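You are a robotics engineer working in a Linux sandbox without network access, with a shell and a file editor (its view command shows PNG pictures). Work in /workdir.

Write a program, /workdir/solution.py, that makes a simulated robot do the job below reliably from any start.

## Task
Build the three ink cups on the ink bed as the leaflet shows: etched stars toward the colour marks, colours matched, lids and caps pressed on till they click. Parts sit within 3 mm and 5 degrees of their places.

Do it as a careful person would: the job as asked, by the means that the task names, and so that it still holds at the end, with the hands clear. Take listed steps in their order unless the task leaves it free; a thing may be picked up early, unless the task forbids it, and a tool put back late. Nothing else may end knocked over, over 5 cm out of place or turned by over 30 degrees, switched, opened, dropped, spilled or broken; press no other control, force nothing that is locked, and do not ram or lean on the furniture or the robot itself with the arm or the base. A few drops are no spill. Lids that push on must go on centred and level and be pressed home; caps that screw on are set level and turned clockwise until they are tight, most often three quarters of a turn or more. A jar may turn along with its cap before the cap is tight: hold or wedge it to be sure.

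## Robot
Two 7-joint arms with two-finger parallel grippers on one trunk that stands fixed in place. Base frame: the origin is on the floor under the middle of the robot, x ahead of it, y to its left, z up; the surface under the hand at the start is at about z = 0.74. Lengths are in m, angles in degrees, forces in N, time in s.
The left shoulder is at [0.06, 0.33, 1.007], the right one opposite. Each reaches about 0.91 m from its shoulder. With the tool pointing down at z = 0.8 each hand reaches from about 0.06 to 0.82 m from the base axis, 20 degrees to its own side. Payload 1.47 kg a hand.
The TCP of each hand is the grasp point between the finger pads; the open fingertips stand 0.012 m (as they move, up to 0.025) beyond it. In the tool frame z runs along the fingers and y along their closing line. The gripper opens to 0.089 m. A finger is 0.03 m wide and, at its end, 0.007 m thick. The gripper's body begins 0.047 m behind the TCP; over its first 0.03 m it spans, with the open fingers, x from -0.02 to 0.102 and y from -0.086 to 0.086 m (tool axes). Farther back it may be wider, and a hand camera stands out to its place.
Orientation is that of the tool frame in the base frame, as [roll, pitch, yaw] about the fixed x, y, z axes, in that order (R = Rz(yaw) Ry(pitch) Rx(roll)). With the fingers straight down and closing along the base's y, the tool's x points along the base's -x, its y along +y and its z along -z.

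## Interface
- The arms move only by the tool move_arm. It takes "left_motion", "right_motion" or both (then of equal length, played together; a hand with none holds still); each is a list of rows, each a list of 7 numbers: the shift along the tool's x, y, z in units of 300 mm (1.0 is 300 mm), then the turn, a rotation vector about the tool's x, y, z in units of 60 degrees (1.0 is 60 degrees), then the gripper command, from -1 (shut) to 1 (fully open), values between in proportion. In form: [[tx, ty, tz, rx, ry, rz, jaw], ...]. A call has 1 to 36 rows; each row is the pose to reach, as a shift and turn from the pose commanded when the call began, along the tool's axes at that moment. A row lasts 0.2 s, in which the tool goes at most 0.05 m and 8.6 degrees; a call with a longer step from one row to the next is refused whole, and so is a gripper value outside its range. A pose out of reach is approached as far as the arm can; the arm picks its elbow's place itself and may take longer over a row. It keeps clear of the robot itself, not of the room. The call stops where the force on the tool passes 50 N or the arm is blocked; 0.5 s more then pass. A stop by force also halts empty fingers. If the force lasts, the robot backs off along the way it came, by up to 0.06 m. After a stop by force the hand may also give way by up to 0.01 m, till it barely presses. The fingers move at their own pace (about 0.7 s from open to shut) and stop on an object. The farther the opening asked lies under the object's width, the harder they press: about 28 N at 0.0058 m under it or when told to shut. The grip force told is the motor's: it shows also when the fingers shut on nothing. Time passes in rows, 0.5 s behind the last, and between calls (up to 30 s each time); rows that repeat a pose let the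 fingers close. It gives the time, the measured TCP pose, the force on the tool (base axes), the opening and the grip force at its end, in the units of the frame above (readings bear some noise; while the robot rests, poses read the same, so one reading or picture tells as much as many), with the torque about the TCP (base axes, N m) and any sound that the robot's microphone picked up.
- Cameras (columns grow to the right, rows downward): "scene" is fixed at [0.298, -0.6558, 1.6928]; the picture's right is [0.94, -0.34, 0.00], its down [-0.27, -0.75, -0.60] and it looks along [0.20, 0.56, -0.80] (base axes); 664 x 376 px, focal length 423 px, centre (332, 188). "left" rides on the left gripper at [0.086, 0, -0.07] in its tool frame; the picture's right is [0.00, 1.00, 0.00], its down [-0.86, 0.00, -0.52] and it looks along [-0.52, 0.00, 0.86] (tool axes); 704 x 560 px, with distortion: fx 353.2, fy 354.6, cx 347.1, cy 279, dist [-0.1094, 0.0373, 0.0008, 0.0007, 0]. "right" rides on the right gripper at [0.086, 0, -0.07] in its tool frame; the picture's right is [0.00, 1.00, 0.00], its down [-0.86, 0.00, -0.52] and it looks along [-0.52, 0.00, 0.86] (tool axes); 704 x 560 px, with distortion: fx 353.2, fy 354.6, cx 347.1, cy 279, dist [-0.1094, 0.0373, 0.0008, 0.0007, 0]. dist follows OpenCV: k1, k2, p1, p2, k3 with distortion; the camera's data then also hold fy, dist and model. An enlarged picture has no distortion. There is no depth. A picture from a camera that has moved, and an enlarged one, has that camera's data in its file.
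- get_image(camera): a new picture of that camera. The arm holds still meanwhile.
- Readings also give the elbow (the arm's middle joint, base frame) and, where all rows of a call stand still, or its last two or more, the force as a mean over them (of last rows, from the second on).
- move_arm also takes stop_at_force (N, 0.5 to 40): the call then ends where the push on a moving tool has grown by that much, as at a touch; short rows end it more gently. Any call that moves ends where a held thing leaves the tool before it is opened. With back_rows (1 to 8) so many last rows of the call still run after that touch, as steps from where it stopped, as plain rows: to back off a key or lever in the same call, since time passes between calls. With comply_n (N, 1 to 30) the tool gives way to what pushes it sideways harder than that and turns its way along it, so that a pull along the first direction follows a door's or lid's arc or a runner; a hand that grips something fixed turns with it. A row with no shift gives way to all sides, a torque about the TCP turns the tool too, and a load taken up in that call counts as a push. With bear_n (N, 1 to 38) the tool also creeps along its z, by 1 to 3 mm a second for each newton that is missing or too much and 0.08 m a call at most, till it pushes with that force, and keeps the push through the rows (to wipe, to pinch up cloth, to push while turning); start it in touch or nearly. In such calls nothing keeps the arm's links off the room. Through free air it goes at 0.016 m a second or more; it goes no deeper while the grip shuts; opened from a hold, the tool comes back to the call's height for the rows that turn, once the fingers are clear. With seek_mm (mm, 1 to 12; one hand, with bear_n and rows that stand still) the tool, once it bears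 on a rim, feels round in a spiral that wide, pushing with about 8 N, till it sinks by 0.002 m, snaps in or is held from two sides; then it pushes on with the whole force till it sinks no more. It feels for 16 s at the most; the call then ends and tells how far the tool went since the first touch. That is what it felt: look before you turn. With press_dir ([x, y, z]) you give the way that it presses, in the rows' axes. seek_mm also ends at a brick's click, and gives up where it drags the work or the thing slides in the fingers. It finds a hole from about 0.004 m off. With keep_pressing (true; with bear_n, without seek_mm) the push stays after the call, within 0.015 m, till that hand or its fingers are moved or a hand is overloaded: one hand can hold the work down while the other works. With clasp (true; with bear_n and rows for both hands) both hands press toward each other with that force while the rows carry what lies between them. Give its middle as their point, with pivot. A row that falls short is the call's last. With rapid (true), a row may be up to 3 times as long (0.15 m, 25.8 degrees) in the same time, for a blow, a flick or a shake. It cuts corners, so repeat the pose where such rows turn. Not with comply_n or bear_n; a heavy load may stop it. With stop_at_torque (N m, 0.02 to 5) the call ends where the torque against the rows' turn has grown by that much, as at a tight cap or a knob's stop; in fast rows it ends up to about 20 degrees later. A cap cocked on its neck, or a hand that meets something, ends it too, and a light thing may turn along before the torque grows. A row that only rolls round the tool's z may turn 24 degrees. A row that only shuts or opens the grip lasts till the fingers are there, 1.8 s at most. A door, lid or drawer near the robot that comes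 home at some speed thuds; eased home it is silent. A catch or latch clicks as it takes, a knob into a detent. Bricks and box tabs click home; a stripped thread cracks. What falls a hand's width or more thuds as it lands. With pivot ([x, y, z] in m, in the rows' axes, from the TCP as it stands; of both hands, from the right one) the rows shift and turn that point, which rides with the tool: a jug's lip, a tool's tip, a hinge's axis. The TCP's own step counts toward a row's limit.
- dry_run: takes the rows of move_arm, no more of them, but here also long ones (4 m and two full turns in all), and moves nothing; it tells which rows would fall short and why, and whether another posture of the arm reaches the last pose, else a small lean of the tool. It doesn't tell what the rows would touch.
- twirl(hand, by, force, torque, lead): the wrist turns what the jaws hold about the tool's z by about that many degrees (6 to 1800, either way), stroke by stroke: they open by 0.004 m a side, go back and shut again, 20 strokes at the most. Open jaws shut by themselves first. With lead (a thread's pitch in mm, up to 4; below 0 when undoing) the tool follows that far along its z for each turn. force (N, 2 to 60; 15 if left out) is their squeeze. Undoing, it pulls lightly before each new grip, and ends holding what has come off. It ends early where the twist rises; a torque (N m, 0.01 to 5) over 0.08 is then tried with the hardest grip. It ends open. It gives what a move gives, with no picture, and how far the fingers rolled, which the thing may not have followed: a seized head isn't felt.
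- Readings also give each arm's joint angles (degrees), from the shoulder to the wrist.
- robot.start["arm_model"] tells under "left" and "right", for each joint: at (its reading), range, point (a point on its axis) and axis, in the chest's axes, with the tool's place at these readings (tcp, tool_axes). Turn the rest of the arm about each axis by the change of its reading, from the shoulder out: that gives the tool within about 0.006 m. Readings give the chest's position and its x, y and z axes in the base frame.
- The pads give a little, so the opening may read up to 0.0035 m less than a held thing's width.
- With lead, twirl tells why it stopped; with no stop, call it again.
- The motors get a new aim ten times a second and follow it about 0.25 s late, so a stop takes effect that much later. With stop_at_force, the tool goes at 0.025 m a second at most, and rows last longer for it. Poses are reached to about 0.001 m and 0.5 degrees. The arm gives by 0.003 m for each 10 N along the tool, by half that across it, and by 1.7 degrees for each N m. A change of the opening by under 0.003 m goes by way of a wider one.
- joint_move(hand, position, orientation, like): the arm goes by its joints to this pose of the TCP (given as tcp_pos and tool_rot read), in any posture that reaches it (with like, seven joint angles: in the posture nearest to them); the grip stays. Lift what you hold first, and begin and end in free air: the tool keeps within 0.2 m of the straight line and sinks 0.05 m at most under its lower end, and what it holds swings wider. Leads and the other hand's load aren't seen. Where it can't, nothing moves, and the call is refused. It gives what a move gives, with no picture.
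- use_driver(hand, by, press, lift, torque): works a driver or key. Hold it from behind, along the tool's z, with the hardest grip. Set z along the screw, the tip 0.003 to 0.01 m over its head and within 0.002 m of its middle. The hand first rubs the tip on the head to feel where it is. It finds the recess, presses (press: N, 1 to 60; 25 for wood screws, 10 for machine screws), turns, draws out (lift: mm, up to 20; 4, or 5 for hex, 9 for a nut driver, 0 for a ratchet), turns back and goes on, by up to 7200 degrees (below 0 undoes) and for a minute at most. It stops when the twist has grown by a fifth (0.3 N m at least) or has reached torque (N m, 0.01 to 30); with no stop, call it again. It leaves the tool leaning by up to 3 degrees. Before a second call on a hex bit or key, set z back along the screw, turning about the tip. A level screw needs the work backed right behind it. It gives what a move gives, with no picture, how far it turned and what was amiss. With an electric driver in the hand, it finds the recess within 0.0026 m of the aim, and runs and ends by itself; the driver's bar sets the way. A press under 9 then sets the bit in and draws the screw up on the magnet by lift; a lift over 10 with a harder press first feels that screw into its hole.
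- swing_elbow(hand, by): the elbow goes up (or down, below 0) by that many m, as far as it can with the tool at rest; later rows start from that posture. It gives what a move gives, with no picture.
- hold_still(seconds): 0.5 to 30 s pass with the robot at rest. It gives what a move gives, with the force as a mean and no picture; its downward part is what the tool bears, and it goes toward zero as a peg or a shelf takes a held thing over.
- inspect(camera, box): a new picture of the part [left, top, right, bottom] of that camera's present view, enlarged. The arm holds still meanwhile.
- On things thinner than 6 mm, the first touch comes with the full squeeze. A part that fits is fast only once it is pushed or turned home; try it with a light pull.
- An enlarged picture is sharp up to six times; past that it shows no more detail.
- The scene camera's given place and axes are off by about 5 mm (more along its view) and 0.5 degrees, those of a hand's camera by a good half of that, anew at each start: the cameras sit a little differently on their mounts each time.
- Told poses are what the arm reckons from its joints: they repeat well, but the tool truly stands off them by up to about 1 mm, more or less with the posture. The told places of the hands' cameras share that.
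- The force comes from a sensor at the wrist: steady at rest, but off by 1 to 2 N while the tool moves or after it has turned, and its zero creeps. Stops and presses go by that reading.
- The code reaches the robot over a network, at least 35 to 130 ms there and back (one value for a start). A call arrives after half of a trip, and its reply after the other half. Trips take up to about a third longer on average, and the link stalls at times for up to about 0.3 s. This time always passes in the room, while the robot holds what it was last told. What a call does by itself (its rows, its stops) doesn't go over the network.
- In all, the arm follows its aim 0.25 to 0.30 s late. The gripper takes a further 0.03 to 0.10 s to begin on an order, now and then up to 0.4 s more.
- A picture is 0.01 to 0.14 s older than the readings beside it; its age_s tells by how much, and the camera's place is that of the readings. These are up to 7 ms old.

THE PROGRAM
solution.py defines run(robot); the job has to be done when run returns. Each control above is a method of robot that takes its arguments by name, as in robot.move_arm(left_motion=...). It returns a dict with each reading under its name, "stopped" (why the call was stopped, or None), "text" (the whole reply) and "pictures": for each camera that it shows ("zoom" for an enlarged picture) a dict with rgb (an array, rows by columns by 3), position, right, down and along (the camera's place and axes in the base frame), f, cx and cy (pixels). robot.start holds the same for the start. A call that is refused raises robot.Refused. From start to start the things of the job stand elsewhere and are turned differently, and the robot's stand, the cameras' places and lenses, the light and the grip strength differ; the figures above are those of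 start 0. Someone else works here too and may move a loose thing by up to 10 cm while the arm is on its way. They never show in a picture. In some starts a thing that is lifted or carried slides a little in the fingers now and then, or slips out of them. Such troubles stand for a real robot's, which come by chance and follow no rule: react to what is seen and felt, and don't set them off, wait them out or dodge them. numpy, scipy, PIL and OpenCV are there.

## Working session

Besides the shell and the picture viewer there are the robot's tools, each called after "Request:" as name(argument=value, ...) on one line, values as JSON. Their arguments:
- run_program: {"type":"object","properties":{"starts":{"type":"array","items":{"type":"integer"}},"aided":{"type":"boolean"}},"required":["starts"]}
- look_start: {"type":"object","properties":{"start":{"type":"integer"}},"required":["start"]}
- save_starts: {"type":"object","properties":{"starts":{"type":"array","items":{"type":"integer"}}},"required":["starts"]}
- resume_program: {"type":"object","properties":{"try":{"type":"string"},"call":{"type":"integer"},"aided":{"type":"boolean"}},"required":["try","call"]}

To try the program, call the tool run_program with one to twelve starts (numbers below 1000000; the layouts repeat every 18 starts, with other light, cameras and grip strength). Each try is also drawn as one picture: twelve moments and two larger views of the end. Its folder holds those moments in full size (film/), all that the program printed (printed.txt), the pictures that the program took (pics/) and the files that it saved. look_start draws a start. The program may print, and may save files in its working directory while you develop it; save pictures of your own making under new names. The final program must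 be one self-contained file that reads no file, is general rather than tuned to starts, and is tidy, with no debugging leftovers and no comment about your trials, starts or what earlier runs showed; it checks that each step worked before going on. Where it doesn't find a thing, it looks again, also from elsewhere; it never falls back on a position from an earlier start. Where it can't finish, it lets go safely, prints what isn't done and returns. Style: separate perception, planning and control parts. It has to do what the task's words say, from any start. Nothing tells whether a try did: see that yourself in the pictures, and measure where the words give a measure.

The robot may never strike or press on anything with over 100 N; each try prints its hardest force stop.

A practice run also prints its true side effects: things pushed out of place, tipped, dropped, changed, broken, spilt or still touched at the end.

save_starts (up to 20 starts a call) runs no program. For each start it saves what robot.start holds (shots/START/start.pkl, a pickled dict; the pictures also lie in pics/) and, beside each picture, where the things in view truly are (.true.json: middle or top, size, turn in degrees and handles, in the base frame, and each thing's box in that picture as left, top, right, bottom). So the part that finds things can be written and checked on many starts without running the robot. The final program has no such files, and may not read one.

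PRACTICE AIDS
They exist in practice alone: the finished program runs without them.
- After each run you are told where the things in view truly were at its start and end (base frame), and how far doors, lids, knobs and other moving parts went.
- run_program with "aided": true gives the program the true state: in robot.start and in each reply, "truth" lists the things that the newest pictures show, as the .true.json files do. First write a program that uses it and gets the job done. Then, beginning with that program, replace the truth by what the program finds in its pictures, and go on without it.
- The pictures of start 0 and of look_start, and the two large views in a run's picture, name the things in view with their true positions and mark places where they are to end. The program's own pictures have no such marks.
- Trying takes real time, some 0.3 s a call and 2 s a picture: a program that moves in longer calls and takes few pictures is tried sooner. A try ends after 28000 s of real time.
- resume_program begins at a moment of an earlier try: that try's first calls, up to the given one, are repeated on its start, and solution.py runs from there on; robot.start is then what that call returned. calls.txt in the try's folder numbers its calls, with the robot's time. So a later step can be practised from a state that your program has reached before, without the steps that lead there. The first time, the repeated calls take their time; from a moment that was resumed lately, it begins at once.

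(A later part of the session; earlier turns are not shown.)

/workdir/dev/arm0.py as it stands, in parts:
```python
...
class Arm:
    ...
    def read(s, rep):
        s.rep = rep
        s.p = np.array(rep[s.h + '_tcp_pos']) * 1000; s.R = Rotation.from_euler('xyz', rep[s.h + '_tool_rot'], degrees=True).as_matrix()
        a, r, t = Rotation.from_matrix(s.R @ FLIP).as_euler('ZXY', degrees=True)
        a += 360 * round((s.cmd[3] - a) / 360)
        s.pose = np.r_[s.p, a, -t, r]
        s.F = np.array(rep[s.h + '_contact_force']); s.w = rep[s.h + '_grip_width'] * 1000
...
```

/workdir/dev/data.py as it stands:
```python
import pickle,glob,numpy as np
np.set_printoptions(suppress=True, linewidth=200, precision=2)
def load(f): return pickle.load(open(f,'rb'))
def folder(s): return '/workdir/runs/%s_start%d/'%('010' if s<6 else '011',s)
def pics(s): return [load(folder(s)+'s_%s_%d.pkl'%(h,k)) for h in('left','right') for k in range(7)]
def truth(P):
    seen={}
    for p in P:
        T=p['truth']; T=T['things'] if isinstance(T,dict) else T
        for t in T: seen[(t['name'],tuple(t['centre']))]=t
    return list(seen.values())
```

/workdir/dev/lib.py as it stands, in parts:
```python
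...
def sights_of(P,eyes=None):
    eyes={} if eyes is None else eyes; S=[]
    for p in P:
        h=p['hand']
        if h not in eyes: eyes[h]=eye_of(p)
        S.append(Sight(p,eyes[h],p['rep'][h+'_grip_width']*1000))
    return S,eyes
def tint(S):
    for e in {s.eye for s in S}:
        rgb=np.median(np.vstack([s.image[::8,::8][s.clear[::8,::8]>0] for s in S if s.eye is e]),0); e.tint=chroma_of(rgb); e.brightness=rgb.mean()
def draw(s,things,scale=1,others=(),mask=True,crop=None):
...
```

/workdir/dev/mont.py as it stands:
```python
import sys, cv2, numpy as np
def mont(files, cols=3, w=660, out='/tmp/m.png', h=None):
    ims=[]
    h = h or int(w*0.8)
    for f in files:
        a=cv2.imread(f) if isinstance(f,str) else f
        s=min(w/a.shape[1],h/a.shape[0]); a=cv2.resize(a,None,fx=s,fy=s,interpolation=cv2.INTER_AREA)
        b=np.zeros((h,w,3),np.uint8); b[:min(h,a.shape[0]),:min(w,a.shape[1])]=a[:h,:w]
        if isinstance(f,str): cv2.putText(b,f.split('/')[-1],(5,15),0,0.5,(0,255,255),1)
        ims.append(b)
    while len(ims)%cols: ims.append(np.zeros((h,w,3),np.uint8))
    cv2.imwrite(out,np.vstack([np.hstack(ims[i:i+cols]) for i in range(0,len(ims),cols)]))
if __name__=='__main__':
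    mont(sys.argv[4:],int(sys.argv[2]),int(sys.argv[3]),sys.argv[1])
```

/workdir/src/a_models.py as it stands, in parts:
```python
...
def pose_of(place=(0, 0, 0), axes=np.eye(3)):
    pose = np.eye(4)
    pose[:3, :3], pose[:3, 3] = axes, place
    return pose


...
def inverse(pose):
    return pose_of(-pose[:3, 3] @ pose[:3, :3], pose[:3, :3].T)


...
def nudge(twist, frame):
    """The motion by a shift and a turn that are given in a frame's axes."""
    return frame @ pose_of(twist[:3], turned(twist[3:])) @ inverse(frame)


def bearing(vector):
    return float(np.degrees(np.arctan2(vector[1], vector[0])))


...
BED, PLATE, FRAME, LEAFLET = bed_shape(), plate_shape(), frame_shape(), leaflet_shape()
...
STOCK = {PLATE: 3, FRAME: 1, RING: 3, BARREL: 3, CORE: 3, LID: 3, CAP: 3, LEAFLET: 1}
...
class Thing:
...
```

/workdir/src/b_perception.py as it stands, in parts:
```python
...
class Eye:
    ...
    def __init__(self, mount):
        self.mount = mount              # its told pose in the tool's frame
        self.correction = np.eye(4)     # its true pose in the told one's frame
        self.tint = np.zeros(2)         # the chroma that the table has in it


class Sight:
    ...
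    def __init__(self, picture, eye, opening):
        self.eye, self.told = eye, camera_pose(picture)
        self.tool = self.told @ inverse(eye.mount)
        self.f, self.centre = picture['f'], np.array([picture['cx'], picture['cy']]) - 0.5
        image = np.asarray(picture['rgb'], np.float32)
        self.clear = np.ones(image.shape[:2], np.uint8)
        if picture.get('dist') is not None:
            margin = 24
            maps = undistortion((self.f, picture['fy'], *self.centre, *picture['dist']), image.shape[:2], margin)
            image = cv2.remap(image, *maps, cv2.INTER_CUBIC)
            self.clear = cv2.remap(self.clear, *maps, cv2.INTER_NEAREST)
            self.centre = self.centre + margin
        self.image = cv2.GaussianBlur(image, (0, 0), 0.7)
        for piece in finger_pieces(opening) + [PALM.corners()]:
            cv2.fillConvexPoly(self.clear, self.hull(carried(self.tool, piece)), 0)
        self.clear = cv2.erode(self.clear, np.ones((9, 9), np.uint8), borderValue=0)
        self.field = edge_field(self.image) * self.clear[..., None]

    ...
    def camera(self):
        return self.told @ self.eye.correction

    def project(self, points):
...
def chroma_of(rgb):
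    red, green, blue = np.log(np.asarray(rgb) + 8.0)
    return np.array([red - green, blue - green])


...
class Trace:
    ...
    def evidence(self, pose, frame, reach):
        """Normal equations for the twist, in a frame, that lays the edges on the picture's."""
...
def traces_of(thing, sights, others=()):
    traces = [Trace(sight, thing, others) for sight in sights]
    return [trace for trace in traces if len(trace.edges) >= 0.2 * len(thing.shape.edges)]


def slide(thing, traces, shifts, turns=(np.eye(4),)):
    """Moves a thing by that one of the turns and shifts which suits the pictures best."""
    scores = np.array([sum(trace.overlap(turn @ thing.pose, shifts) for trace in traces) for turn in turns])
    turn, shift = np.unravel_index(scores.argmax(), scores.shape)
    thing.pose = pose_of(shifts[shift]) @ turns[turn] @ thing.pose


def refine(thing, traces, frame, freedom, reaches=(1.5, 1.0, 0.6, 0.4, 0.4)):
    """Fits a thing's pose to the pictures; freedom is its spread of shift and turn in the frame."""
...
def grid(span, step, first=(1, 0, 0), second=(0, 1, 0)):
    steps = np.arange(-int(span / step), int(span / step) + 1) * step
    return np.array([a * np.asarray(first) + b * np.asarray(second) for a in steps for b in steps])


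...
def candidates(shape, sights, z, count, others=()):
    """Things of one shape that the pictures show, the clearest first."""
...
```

View /tmp/m.png

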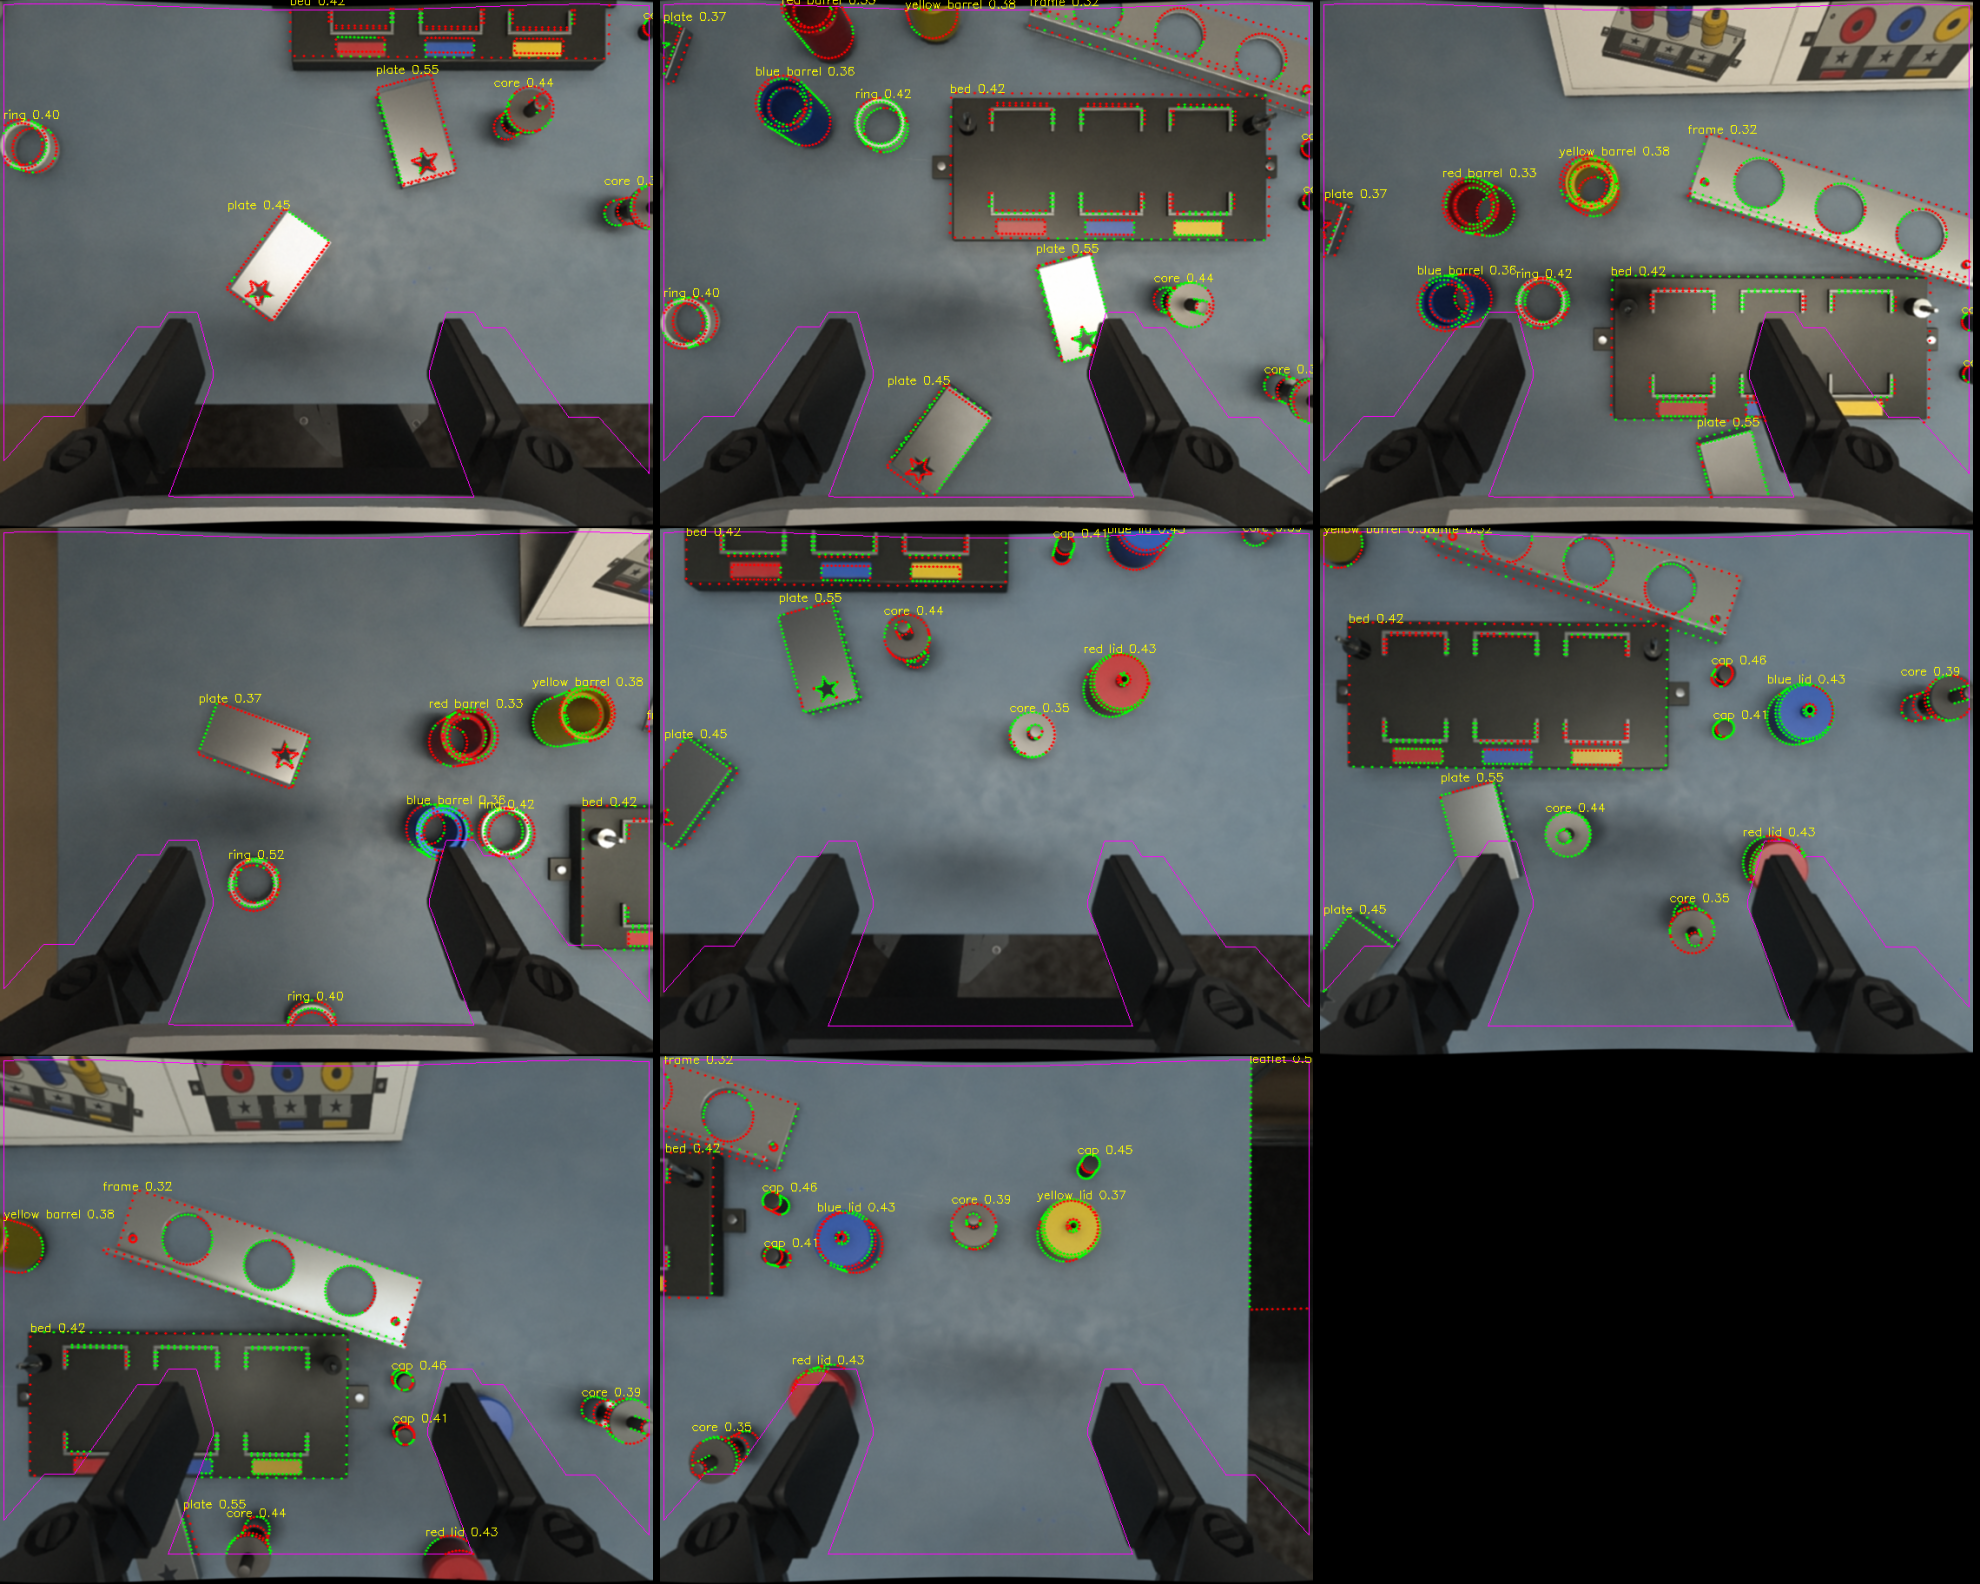

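```bash
cd /workdir/src && python3 - <<'E'
s=open('b_perception.py').read()
s=s.replace("""        self.tint = np.zeros(2)         # the chroma that the table has in it
""","""        self.offset = np.zeros(3)       # how far its arm stands off its told places
        self.tint = np.zeros(2)         # the chroma that the table has in it
        self.brightness = 100.0         # and the table's brightness

    def balance(self, sights):
        pixels = [sight.image[::8, ::8][sight.clear[::8, ::8] > 0] for sight in sights if sight.eye is self]
        table = np.median(np.vstack(pixels), 0)
        self.tint, self.brightness = chroma_of(table), table.mean()
""")
s=s.replace("""        self.tool = self.told @ inverse(eye.mount)
""","")
s=s.replace("""        return self.told @ self.eye.correction
""","""        return pose_of(self.eye.offset) @ self.told @ self.eye.correction

    @property
    def tool(self):
        return pose_of(self.eye.offset) @ self.told @ inverse(self.eye.mount)
""")
s+='''

def twist_change(source, target):
    """The matrix that takes a twist from one frame's axes into another's."""
    relative = inverse(target) @ source
    turn, lever = relative[:3, :3], np.cross(np.eye(3), relative[:3, 3])
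    return np.block([[turn, np.radians(lever @ turn)], [np.zeros((3, 3)), turn]])


def calibrate(bed, sights, reaches=(4, 3, 2, 1.5, 1, 0.7, 0.5, 0.4, 0.4)):
    """Fits the bed's pose and the cameras' errors to pictures of the bed from many sides."""
    eyes = list({sight.eye: None for sight in sights})
    freedom = np.r_[50, 50, 10, 0.01, 0.01, 10, np.tile([3, 3, 3, 0.5, 0.5, 0.5, 0.7, 0.7, 0.7], len(eyes))]
    posture_error = np.diag(np.square([0.25, 0.25, 0.25, 0.05, 0.05, 0.05]))
    start, state = bed.pose, np.zeros(len(freedom))
    for k, eye in enumerate(eyes):
        state[6 + 9 * k:15 + 9 * k] = np.r_[twist_of(eye.correction), eye.offset]
    for reach in reaches:
        weights, pull = np.diag(1 / freedom ** 2), -state / freedom ** 2
        for trace in traces_of(bed, sights):
            seen = Thing(BED, bed.pose)
            if reach > 1:
                slide(seen, [trace], grid(2 * reach, reach / 4))
            frame = pose_of(bed.pose[:3, 3])
            weight, push, _ = trace.evidence(seen.pose, frame, min(reach, 2.0))
            push = push + weight[:, :3] @ (seen.pose - bed.pose)[:3, 3]
            rows, first = np.eye(6, len(freedom)), 6 + 9 * eyes.index(trace.sight.eye)
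            rows[:, first:first + 6] = -twist_change(trace.sight.camera, frame)
            rows[:3, first + 6:first + 9] = -np.eye(3)
            damping = np.linalg.inv(np.eye(6) / 16 + weight @ posture_error)
            weights, pull = weights + rows.T @ damping @ weight @ rows, pull + rows.T @ damping @ push
        state = state + np.linalg.solve(weights, pull)
        bed.pose = nudge(state[:6], pose_of(start[:3, 3])) @ start
        for eye, errors in zip(eyes, state[6:].reshape(-1, 9)):
            eye.correction, eye.offset = nudge(errors[:6], np.eye(4)), errors[6:]
'''
open('b_perception.py','w').write(s)
s=open('a_models.py').read()
s=s.replace('''def bearing(''','''def twist_of(pose):
    return np.r_[pose[:3, 3], Rotation.from_matrix(pose[:3, :3]).as_rotvec(degrees=True)]


def bearing(''')
open('a_models.py','w').write(s)
E
cd ../dev; sed -i 's/^def tint(S):/def tint(S):\n    for e in {s.eye for s in S}: e.balance(S)\ndef tint_old(S):/' lib.py; cat > t2.py <<'E'
from lib import *
P=pics(0); S,eyes=sights_of(P); tint(S)
C=[load('/workdir/runs/006_start0/cal_%s_%d.pkl'%(h,k)) for h in('left','right') for k in range(11)]
SC,_=sights_of(C,eyes)
bed=candidates(BED,S[:7],756,2)[0]; print(twist_of(bed.pose))
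t0=time.time(); calibrate(bed,S+SC); print(time.time()-t0,twist_of(bed.pose)); 
for e in eyes.values(): print(twist_of(e.correction),e.offset)
pickle.dump({h:(e.mount,e.correction,e.offset,e.tint,e.brightness) for h,e in eyes.items()}|{'bed':bed.pose},open('eyes0.pkl','wb'))
for s in SC:
    b=Thing(BED,bed.pose); refine(b,traces_of(b,[s]),pose_of(b.pose[:3,3]),(3,3,3,.01,.01,1)); print(twist_of(b.pose)-twist_of(bed.pose),round(b.score,2))
for sh,n in STOCK.items():
    if sh is LEAFLET: continue
    for c in candidates(sh,S,740,n+2)[:n]:
        sc=c.score; refine(c,traces_of(c,S),pose_of(c.pose[:3,3]),(10,10,10,.001,.001,5),(1,1,.6,.4,.4)); print(c,c.pose[:3,3],round(sc,2),round(c.score,2))
cv2.imwrite('/tmp/m.png',draw(SC[13],[bed],2))
E
python3 t2.py
```

```text
[652.54   2.92 756.     0.    -0.    -0.01]
5.057815790176392 [650.31   0.37 754.23   0.     0.05   0.  ]
[ 1.37  1.58 -0.25 -0.23  0.12 -0.1 ] [0.12 0.4  0.45]
[ 1.98 -0.56  2.51 -0.38  0.2  -0.17] [-0.12 -0.4  -0.44]
[ 0.36 -0.05 -0.49 -0.    0.    0.02] 0.87
[ 0.3   0.03 -0.2  -0.    0.    0.01] 0.85
[-0.02 -0.05 -0.03 -0.    0.   -0.03] 0.9
[ 0.02 -0.14  0.31 -0.    0.   -0.01] 0.92
[-0.29 -0.17  0.17 -0.    0.   -0.03] 0.92
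[ 0.05 -0.35  0.22 -0.    0.   -0.02] 0.94
[-0.26 -0.14 -0.01  0.    0.    0.01] 0.91
[-0.25 -0.25 -0.44 -0.    0.   -0.03] 0.92
[-0.05  0.12 -0.06  0.    0.   -0.  ] 0.91
[-0.05 -0.02  0.14  0.    0.   -0.01] 0.94
[0.09 0.92 0.14 0.   0.   0.1 ] 0.88
[ 0.74 -0.08 -0.39  0.    0.   -0.03] 0.89
[-0.06 -0.26 -0.33  0.    0.   -0.02] 0.86
[-0.14  0.15 -0.29  0.    0.    0.01] 0.93
[ 0.06  0.2  -0.1   0.    0.   -0.02] 0.95
[0.01 0.31 0.01 0.   0.   0.02] 0.94
[-0.   -0.08  0.23 -0.    0.   -0.01] 0.95
[-0.05 -0.08  0.05 -0.    0.    0.  ] 0.92
[-0.26  1.05 -0.94  0.    0.    0.1 ] 0.91
[ 0.05 -0.49 -0.11 -0.    0.   -0.04] 0.89
[-0.02 -0.05  0.17 -0.    0.   -0.  ] 0.94
[-0.13 -0.01 -0.01  0.    0.    0.01] 0.89
plate [513.14 463.36 738.31] 0.58 0.65
plate [483.03 337.64 737.6 ] 0.51 0.76
plate [438.42 101.19 737.67] 0.42 0.79
frame [ 797.14 -165.24  738.93] 0.68 0.79
ring [918.17 402.72 738.71] 0.72 0.86
ring [774.77 279.84 738.61] 0.66 0.83
ring [830.53 184.82 738.55] 0.57 0.8
red barrel [766.03  70.93 738.62] 0.6 0.75
blue barrel [559.36 205.32 738.17] 0.51 0.67
yellow barrel [630.08 289.39 737.77] 0.49 0.71
core [ 429.58 -124.95  739.23] 0.6 0.67
core [554.07  58.96 739.22] 0.58 0.63
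blue lid [ 703.76 -473.41  738.73] 0.78 0.82
yellow lid [ 595.66 -386.05  739.19] 0.69 0.76
red lid [ 491.46 -248.11  738.75] 0.67 0.76
cap [ 687.67 -394.28  739.08] 0.76 0.81
cap [ 579.15 -200.48  738.91] 0.69 0.77
cap [ 703.16 -178.57  739.21] 0.69 0.74
```

View /tmp/m.png

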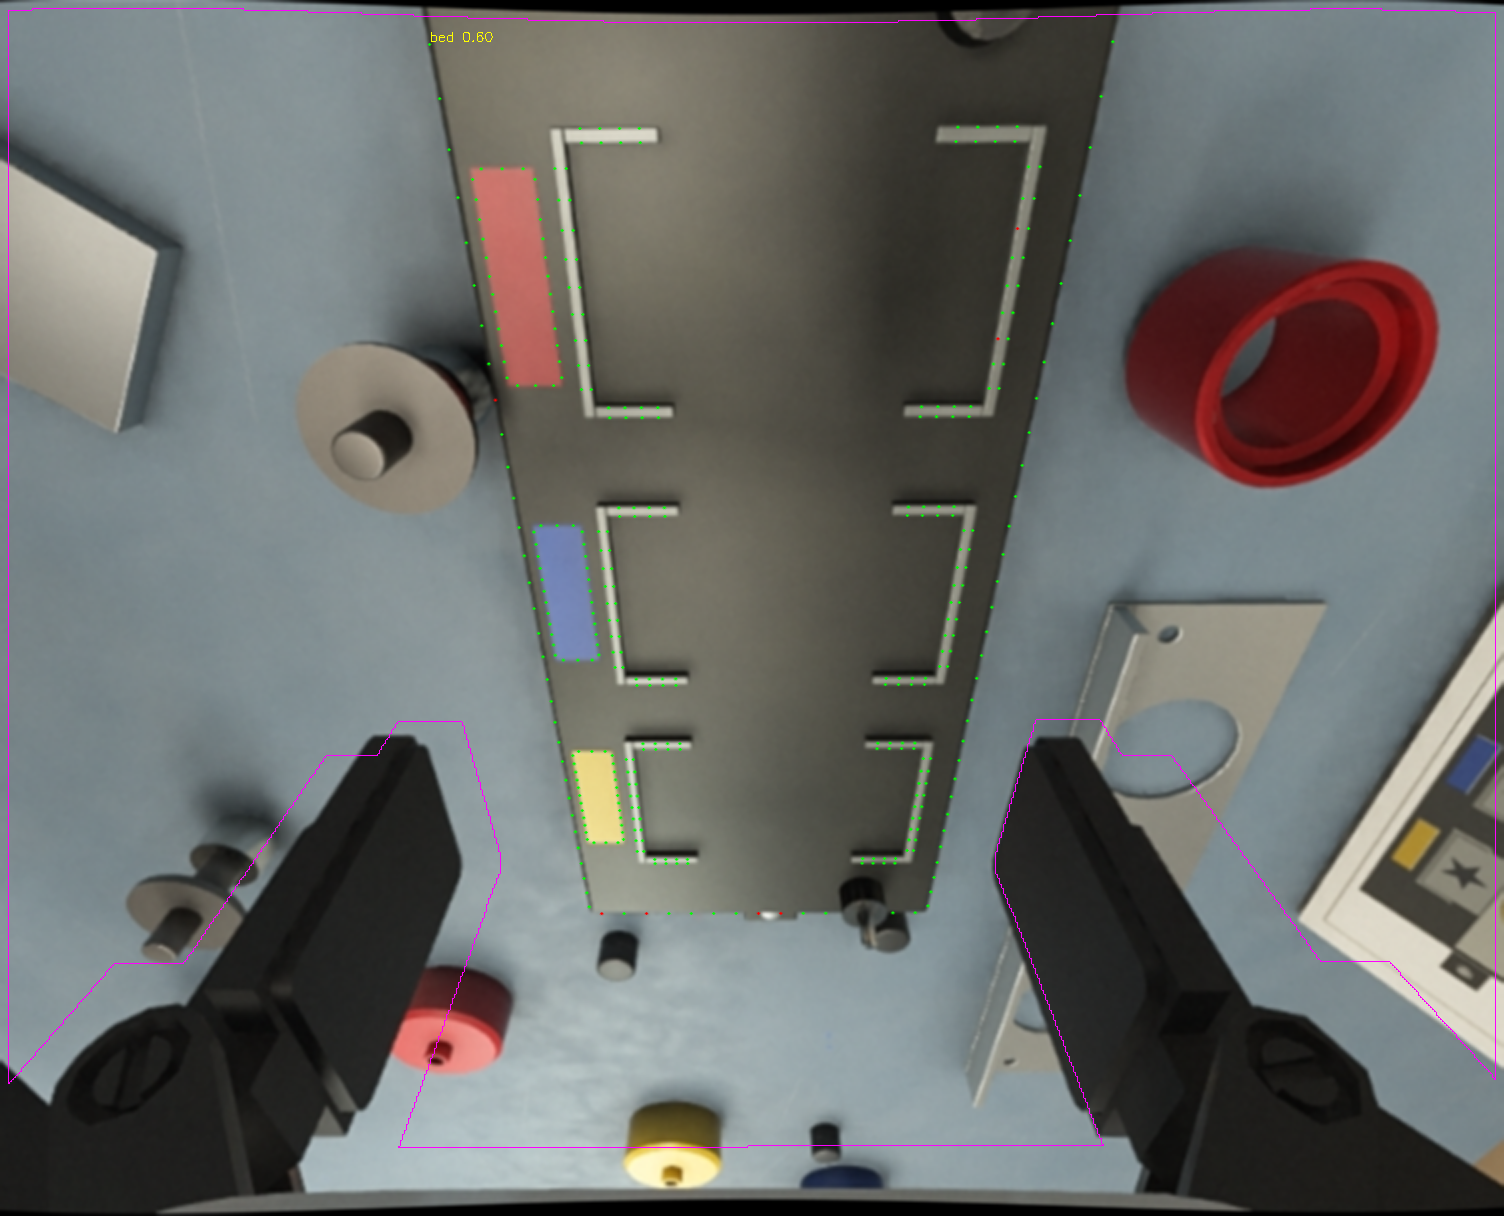

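```bash
cd /workdir; ls; ls src dev runs; cat src/a_models.py
```

```text
dev
pics
runs
shots
solution.py
src
start0
dev:
arm0.py
base.py
base2.py
base3.py
cal0.npy
calbed.py
data.py
eyes0.pkl
fit0.py
g3.py
lib.py
mont.py
prof.py
prof2.py
show.py
t1.py
t2.py
tools.py

runs:
002_start1
003_start0
004_start0
005_start0
006_start0
007_start0
008_start10
009_start0
010_start0
010_start1
010_start2
010_start3
010_start4
010_start5
011_start10
011_start11
011_start12
011_start13
011_start14
011_start15
011_start16
011_start17
011_start6
011_start7
011_start8
011_start9
012_start0

src:
a_models.py
b_perception.py
"""Builds the three ink cups on the ink bed, in the order of the leaflet.

The file has four parts: models of the things and of the hand, perception,
planning and control. Lengths are in mm and angles in degrees throughout.
A thing's pose is a 4 x 4 matrix. A hand's pose is a "stance":
[x, y, z, azimuth, lean, roll], where the azimuth is the side on which the
hand's camera stands and a positive lean tips the fingers toward that side.
"""
from dataclasses import dataclass, field
from functools import lru_cache
from itertools import product

import cv2
import numpy as np
from scipy.spatial.transform import Rotation

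# ============================================================================
# Geometry
# ============================================================================

UP = np.array([0.0, 0.0, 1.0])


def pose_of(place=(0, 0, 0), axes=np.eye(3)):
    pose = np.eye(4)
    pose[:3, :3], pose[:3, 3] = axes, place
    return pose


def turned(vector):
    """The rotation matrix of a rotation vector."""
    return Rotation.from_rotvec(vector, degrees=True).as_matrix()


def upright(x, y, z, yaw=0.0):
    return pose_of((x, y, z), turned(yaw * UP))


def inverse(pose):
    return pose_of(-pose[:3, 3] @ pose[:3, :3], pose[:3, :3].T)


def carried(pose, points):
    return np.asarray(points, float) @ pose[:3, :3].T + pose[:3, 3]


def nudge(twist, frame):
    """The motion by a shift and a turn that are given in a frame's axes."""
    return frame @ pose_of(twist[:3], turned(twist[3:])) @ inverse(frame)


def twist_of(pose):
    return np.r_[pose[:3, 3], Rotation.from_matrix(pose[:3, :3]).as_rotvec(degrees=True)]


def bearing(vector):
    return float(np.degrees(np.arctan2(vector[1], vector[0])))


def yaw_of(pose):
    return bearing(pose[:3, 0])


def slant_of(pose):
    return float(np.degrees(np.arccos(np.clip(pose[2, 2], -1, 1))))


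def wrapped(angle):
    return (angle + 180) % 360 - 180


def gap(a, b):
    """The level distance between two poses."""
    return float(np.linalg.norm(a[:2, 3] - b[:2, 3]))


def attitude(azimuth, lean=0.0, roll=0.0):
    turn = Rotation.from_euler('ZXY', [azimuth, roll, -lean], degrees=True)
    return turn.as_matrix() * [1, -1, -1]


def tool_pose(stance):
    return pose_of(stance[:3], attitude(*stance[3:]))


def stance_of(pose, near_azimuth):
    turn = Rotation.from_matrix(pose[:3, :3] * [1, -1, -1])
    azimuth, roll, pitch = turn.as_euler('ZXY', degrees=True)
    return np.r_[pose[:3, 3], near_azimuth + wrapped(azimuth - near_azimuth), -pitch, roll]


def shifted(stance, shift):
    return stance + np.r_[shift, 0, 0, 0]


# ============================================================================
# Models of the things and of the hand
# ============================================================================

def outside_by(excess):
    """Signed distance from how far points exceed each of a solid's bounds."""
    return np.linalg.norm(np.maximum(excess, 0), axis=-1) + np.minimum(excess.max(-1), 0)


class Block:
    def __init__(self, x, y, z):
        self.low, self.high = np.array([x, y, z], float).T

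    def distance(self, points):
        return outside_by(np.maximum(self.low - points, points - self.high))

    def corners(self):
        return np.array(list(product(*zip(self.low, self.high))))


class Tube:
    def __init__(self, inner, outer, z, at=(0, 0)):
        self.inner, self.outer, self.z, self.at = inner or -outer, outer, z, at

    def distance(self, points):
        r = np.hypot(points[..., 0] - self.at[0], points[..., 1] - self.at[1])
        z = points[..., 2]
        return outside_by(np.stack([np.maximum(self.inner - r, r - self.outer),
                                    np.maximum(self.z[0] - z, z - self.z[1])], -1))

    def corners(self):
        return np.vstack([circle(self.outer, z, self.at, 16)[:, :3] for z in self.z])


class Tent:
    """A card that stands folded like a roof, with its front foot along y."""

    def __init__(self, width, length, rise):
        self.half, self.sin, self.cos = width / 2, np.sin(np.radians(rise)), np.cos(np.radians(rise))
        self.ridge, self.height = length * self.cos, length * self.sin

    def distance(self, points):
        x, y, z = np.moveaxis(points, -1, 0)
        slope = z * self.cos + (np.abs(x - self.ridge) - self.ridge) * self.sin
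        return np.maximum.reduce([slope, np.abs(y) - self.half, z - self.height])

    def corners(self):
        section = (0, 0), (self.ridge, self.height), (2 * self.ridge, 0)
        return np.array([(x, y, z) for x, z in section for y in (-self.half, self.half)])


def circle(radius, z, at=(0, 0), count=None):
    """Samples of a level circle, as rows of a point and its tangent."""
    angle = np.linspace(0, 2 * np.pi, count or max(12, int(radius * 1.8)), endpoint=False)
    cos, sin, zero = np.cos(angle), np.sin(angle), 0 * angle
    return np.c_[at[0] + radius * cos, at[1] + radius * sin, zero + z, -sin, cos, zero]


def line(start, end, spacing=4.0):
    start, end = np.array(start, float), np.array(end, float)
    length = np.linalg.norm(end - start)
    count = max(1, int(length / spacing))
    share = (np.arange(count)[:, None] + 0.5) / count
    return np.c_[start + (end - start) * share, np.tile((end - start) / length, (count, 1))]


def polygon(corners, z, spacing=4.0):
    return np.vstack([line((*a, z), (*b, z), spacing)
                      for a, b in zip(corners, np.roll(corners, -1, 0))])


def rectangle(x, y, z, spacing=4.0):
    return polygon([(x[0], y[0]), (x[1], y[0]), (x[1], y[1]), (x[0], y[1])], z, spacing)


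@dataclass(eq=False)
class Shape:
    """What a kind of thing looks like; its origin is under its middle."""
    name: str
    solids: list
    outline: np.ndarray        # level edges that stand out from above
    details: np.ndarray        # its other edges
    skin: np.ndarray           # points that show its colour
    walls: tuple = ()          # round walls as (radius, from z, to z)
    is_round: bool = True

    def __post_init__(self):
        self.edges = np.vstack([self.outline, self.details])
        self.corners = np.vstack([solid.corners() for solid in self.solids])
        self.height = self.corners[:, 2].max()
        self.radius = np.linalg.norm(self.corners[:, :2], axis=1).max()
        self.level = float(np.median(self.outline[:, 2]))

    def distance(self, points):
        return np.minimum.reduce([solid.distance(points) for solid in self.solids])

    def edges_from(self, eye):
        """The edges, with the round walls' flanks as seen from a point."""
        flanks = []
        for (radius, low, high), side in product(self.walls, (-1, 1)):
            if np.hypot(*eye[:2]) > radius + 8:
                angle = np.arctan2(eye[1], eye[0]) + side * np.arccos(radius / np.hypot(*eye[:2]))
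                foot = radius * np.cos(angle), radius * np.sin(angle)
                flanks.append(line((*foot, low), (*foot, high), 3.0))
        return np.vstack([self.edges] + flanks)


def turned_shape(name, solids, outline, details, skin, walls):
    def circles(rims):
        return np.vstack([circle(*rim) for rim in rims])
    return Shape(name, solids, circles(outline), circles(details), circles(skin)[:, :3], walls)


PITCH = 88.0
STATIONS = (PITCH, 0.0, -PITCH)
BED_HEIGHT = 16.0
CUP_X = 20.0
PINS = ((36.0, 142.0), (36.0, -142.0))
RIB_X, RIB_WIDTH = 33.6, 4.8
STAR_X = -33.5


def mark_points(station):
    return np.array([(x, station + y, 0) for x in (-69, -66, -63) for y in range(-18, 19, 6)], float)


def bed_shape():
    outline = [rectangle((-77.4, 65.4), (-157.3, 157.3), -0.6, 9.0)]
    solids = [Block((-77.4, 65.4), (-157.3, 157.3), (-BED_HEIGHT, -0.3)),
              Block((-18, 6), (-180, 180), (-BED_HEIGHT, -8))]
    for pin in PINS:
        solids += [Tube(0, 9, (0, 11), pin), Tube(0, 3, (0, 25), pin)]
    fences = []
    for y in STATIONS:
        outline.append(rectangle((-73.1, -59.0), (y - 24, y + 24), 0.0))
        for end in (-1, 1):
            solids.append(Block(sorted((end * 31, end * 53.3)), (y - 31.3, y + 31.3), (-1, 3.5)))
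            fences += [line((end * x, y - 27, 4.1), (end * x, y + 27, 4.1), 6.0) for x in (50.8, 53.3)]
            fences += [line((end * 32, y + side, 4.1), (end * 49, y + side, 4.1))
                       for side in (-31.3, -28.7, 28.7, 31.3)]
    skin = np.vstack([mark_points(y) for y in STATIONS])
    return Shape('bed', solids, np.vstack(outline), np.vstack(fences), skin, is_round=False)


def plate_shape():
    angle = np.radians(np.arange(10) * 36)
    reach = np.where(np.arange(10) % 2, 5.6, 14.0)
    star = polygon(np.c_[STAR_X + reach * np.cos(angle), reach * np.sin(angle)], 10, 2.5)
    size = (-50, 50), (-28, 28)
    skin = np.array([(x, y, 10) for x in range(-12, 45, 8) for y in range(-20, 21, 10)], float)
    return Shape('plate', [Block(*size, (0, 10))], rectangle(*size, 10),
                 np.vstack([star, rectangle(*size, 0, 8.0)]), skin, is_round=False)


def frame_shape():
    rib = RIB_X - RIB_WIDTH / 2, RIB_X + RIB_WIDTH / 2
    outline = [circle(25.7, 2, (-2.7, y)) for y in STATIONS] + [rectangle((-36, 36), (-154, 154), 2, 8.0)]
    details = [circle(3.6, 2, (13.3, y)) for _, y in PINS] + [rectangle(rib, (-154, 154), 20, 8.0)]
    solids = [Block((-36, 36), (-154, 154), (0, 2)), Block(rib, (-154, 154), (0, 20))]
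    skin = np.array([(x, y, 2) for x in range(-24, 25, 8) for y in (-125, -44, 44, 125)], float)
    return Shape('frame', solids, np.vstack(outline), np.vstack(details), skin, is_round=False)


def leaflet_shape():
    tent = Tent(421, 300, 60)

    def on_card(y, along):
        return along * tent.cos, y, 1.5 + along * tent.sin
    foot = line(on_card(-tent.half, 0), on_card(tent.half, 0), 6.0)
    sides = [line(on_card(y, 0), on_card(y, 200)) for y in (-tent.half, tent.half)]
    skin = np.array([on_card(y, 2.5) for y in range(-200, 201, 10)])
    return Shape('leaflet', [tent], foot, np.vstack(sides), skin, is_round=False)


BED, PLATE, FRAME, LEAFLET = bed_shape(), plate_shape(), frame_shape(), leaflet_shape()
RING = turned_shape(
    'ring', [Tube(20.8, 24.9, (0, 12)), Tube(21.6, 24.0, (0, 13))],
    outline=[(24.9, 12.2), (20.8, 12.2)], details=[(24.9, 0.5), (20.8, 0.5)],
    skin=[(22.8, 13)], walls=[(24.9, 1, 12)])
BARREL = turned_shape(
    'barrel', [Tube(16.85, 20.4, (0, 7)), Tube(16.85, 24.9, (6.5, 37)),
               Tube(21.2, 24.9, (7, 42)), Tube(21.6, 23.9, (7, 43))],
    outline=[(24.9, 42), (21.4, 43)], details=[(16.85, 37), (16.85, 0), (24.9, 7)],
    skin=[(22.8, 43), (19, 37)], walls=[(24.9, 8, 41)])
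CORE = turned_shape(
    'core', [Tube(0, 13, (0, 15)), Tube(0, 7, (0, 36)), Tube(0, 20.45, (35, 38)), Tube(0, 6, (36, 54))],
    outline=[(20.45, 38)], details=[(20.45, 35), (6, 53.5), (13, 14.5), (13, 0.5)],
    skin=[(11, 38), (16, 38)], walls=[(13, 1, 14), (6, 39, 53), (7, 16, 34)])
LID = turned_shape(
    'lid', [Tube(0, 28.4, (0, 20.6)), Tube(0, 25.9, (0, 23.1)), Tube(3.9, 6, (20, 30))],
    outline=[(28.4, 20.6)], details=[(28.4, 0.3), (25.9, 23.1), (3.9, 30), (6, 29.6)],
    skin=[(13, 23.1), (21, 23.1)], walls=[(28.4, 1, 20)])
CAP = turned_shape(
    'cap', [Tube(0, 9, (0, 13.5)), Tube(0, 7.7, (0, 15))],
    outline=[(9, 13.5, (0, 0), 28)], details=[(9, 0.3, (0, 0), 28)],
    skin=[(3, 15), (6, 15)], walls=[(9, 1, 13)])

STOCK = {PLATE: 3, FRAME: 1, RING: 3, BARREL: 3, CORE: 3, LID: 3, CAP: 3, LEAFLET: 1}
COLOURED = (BARREL, LID)


@dataclass(eq=False)
class Thing:
    shape: Shape
    pose: np.ndarray
    colour: str = None
    score: float = 1.0
    built: bool = False

    def distance(self, points):
        return self.shape.distance(carried(inverse(self.pose), points))

    def __str__(self):
        return f'{self.colour} {self.shape.name}' if self.shape in COLOURED else self.shape.name


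FULL_OPENING = 88.8
FINGER_HALF_WIDTH = 15.0
CAMERA_PLACE = np.array([86.0, 0.0, -70.0])
CAMERA_ALONG = np.array([-0.517, 0.0, 0.856])


def fingertip(opening):
    """How far the fingertips stand beyond the TCP; they swing on 55 mm links."""
    return np.sqrt(55 ** 2 - ((opening - 18) / 2) ** 2) - 30


def finger_pieces(opening):
    """Corners of the convex pieces of both fingers, in the tool's frame."""
    pad, tip = opening / 2, fingertip(opening)
    elbow_y, elbow_z = np.interp(opening, (0, 22, 58, 89), (53, 63, 77, 87)), -38 - opening ** 2 / 290
    sections = [
        (FINGER_HALF_WIDTH, [(pad, tip), (pad + 7, tip), (pad + 7, tip - 8), (pad, tip - 8)]),
        (FINGER_HALF_WIDTH, [(pad, tip - 7.5), (pad + 14, tip - 7.5), (pad + 14, tip - 42), (pad, tip - 42)]),
        (12, [(pad, tip - 36), (pad + 24, tip - 36), (pad + 26, tip - 56), (pad, tip - 56)]),
        (9, [(pad + 20, tip - 42), (elbow_y, elbow_z), (elbow_y, elbow_z - 12), (12, -62), (pad, tip - 50)])]
    return [np.array([(x, side * y, z) for x in (-half, half) for y, z in section])
            for half, section in sections for side in (-1, 1)]


PALM = Block((-23, 23), (-52, 52), (-62, -45))
HAND_BODY = [Block((-23, 23), (-52, 52), (-95, -45)), Block((-38, 38), (-52, 52), (-250, -95)),
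             Block((-58, -33), (-20, 20), (-120, -75)), Block((74, 112), (-16, 16), (-100, -60)),
             Block((30, 80), (-8, 8), (-140, -100))]
```

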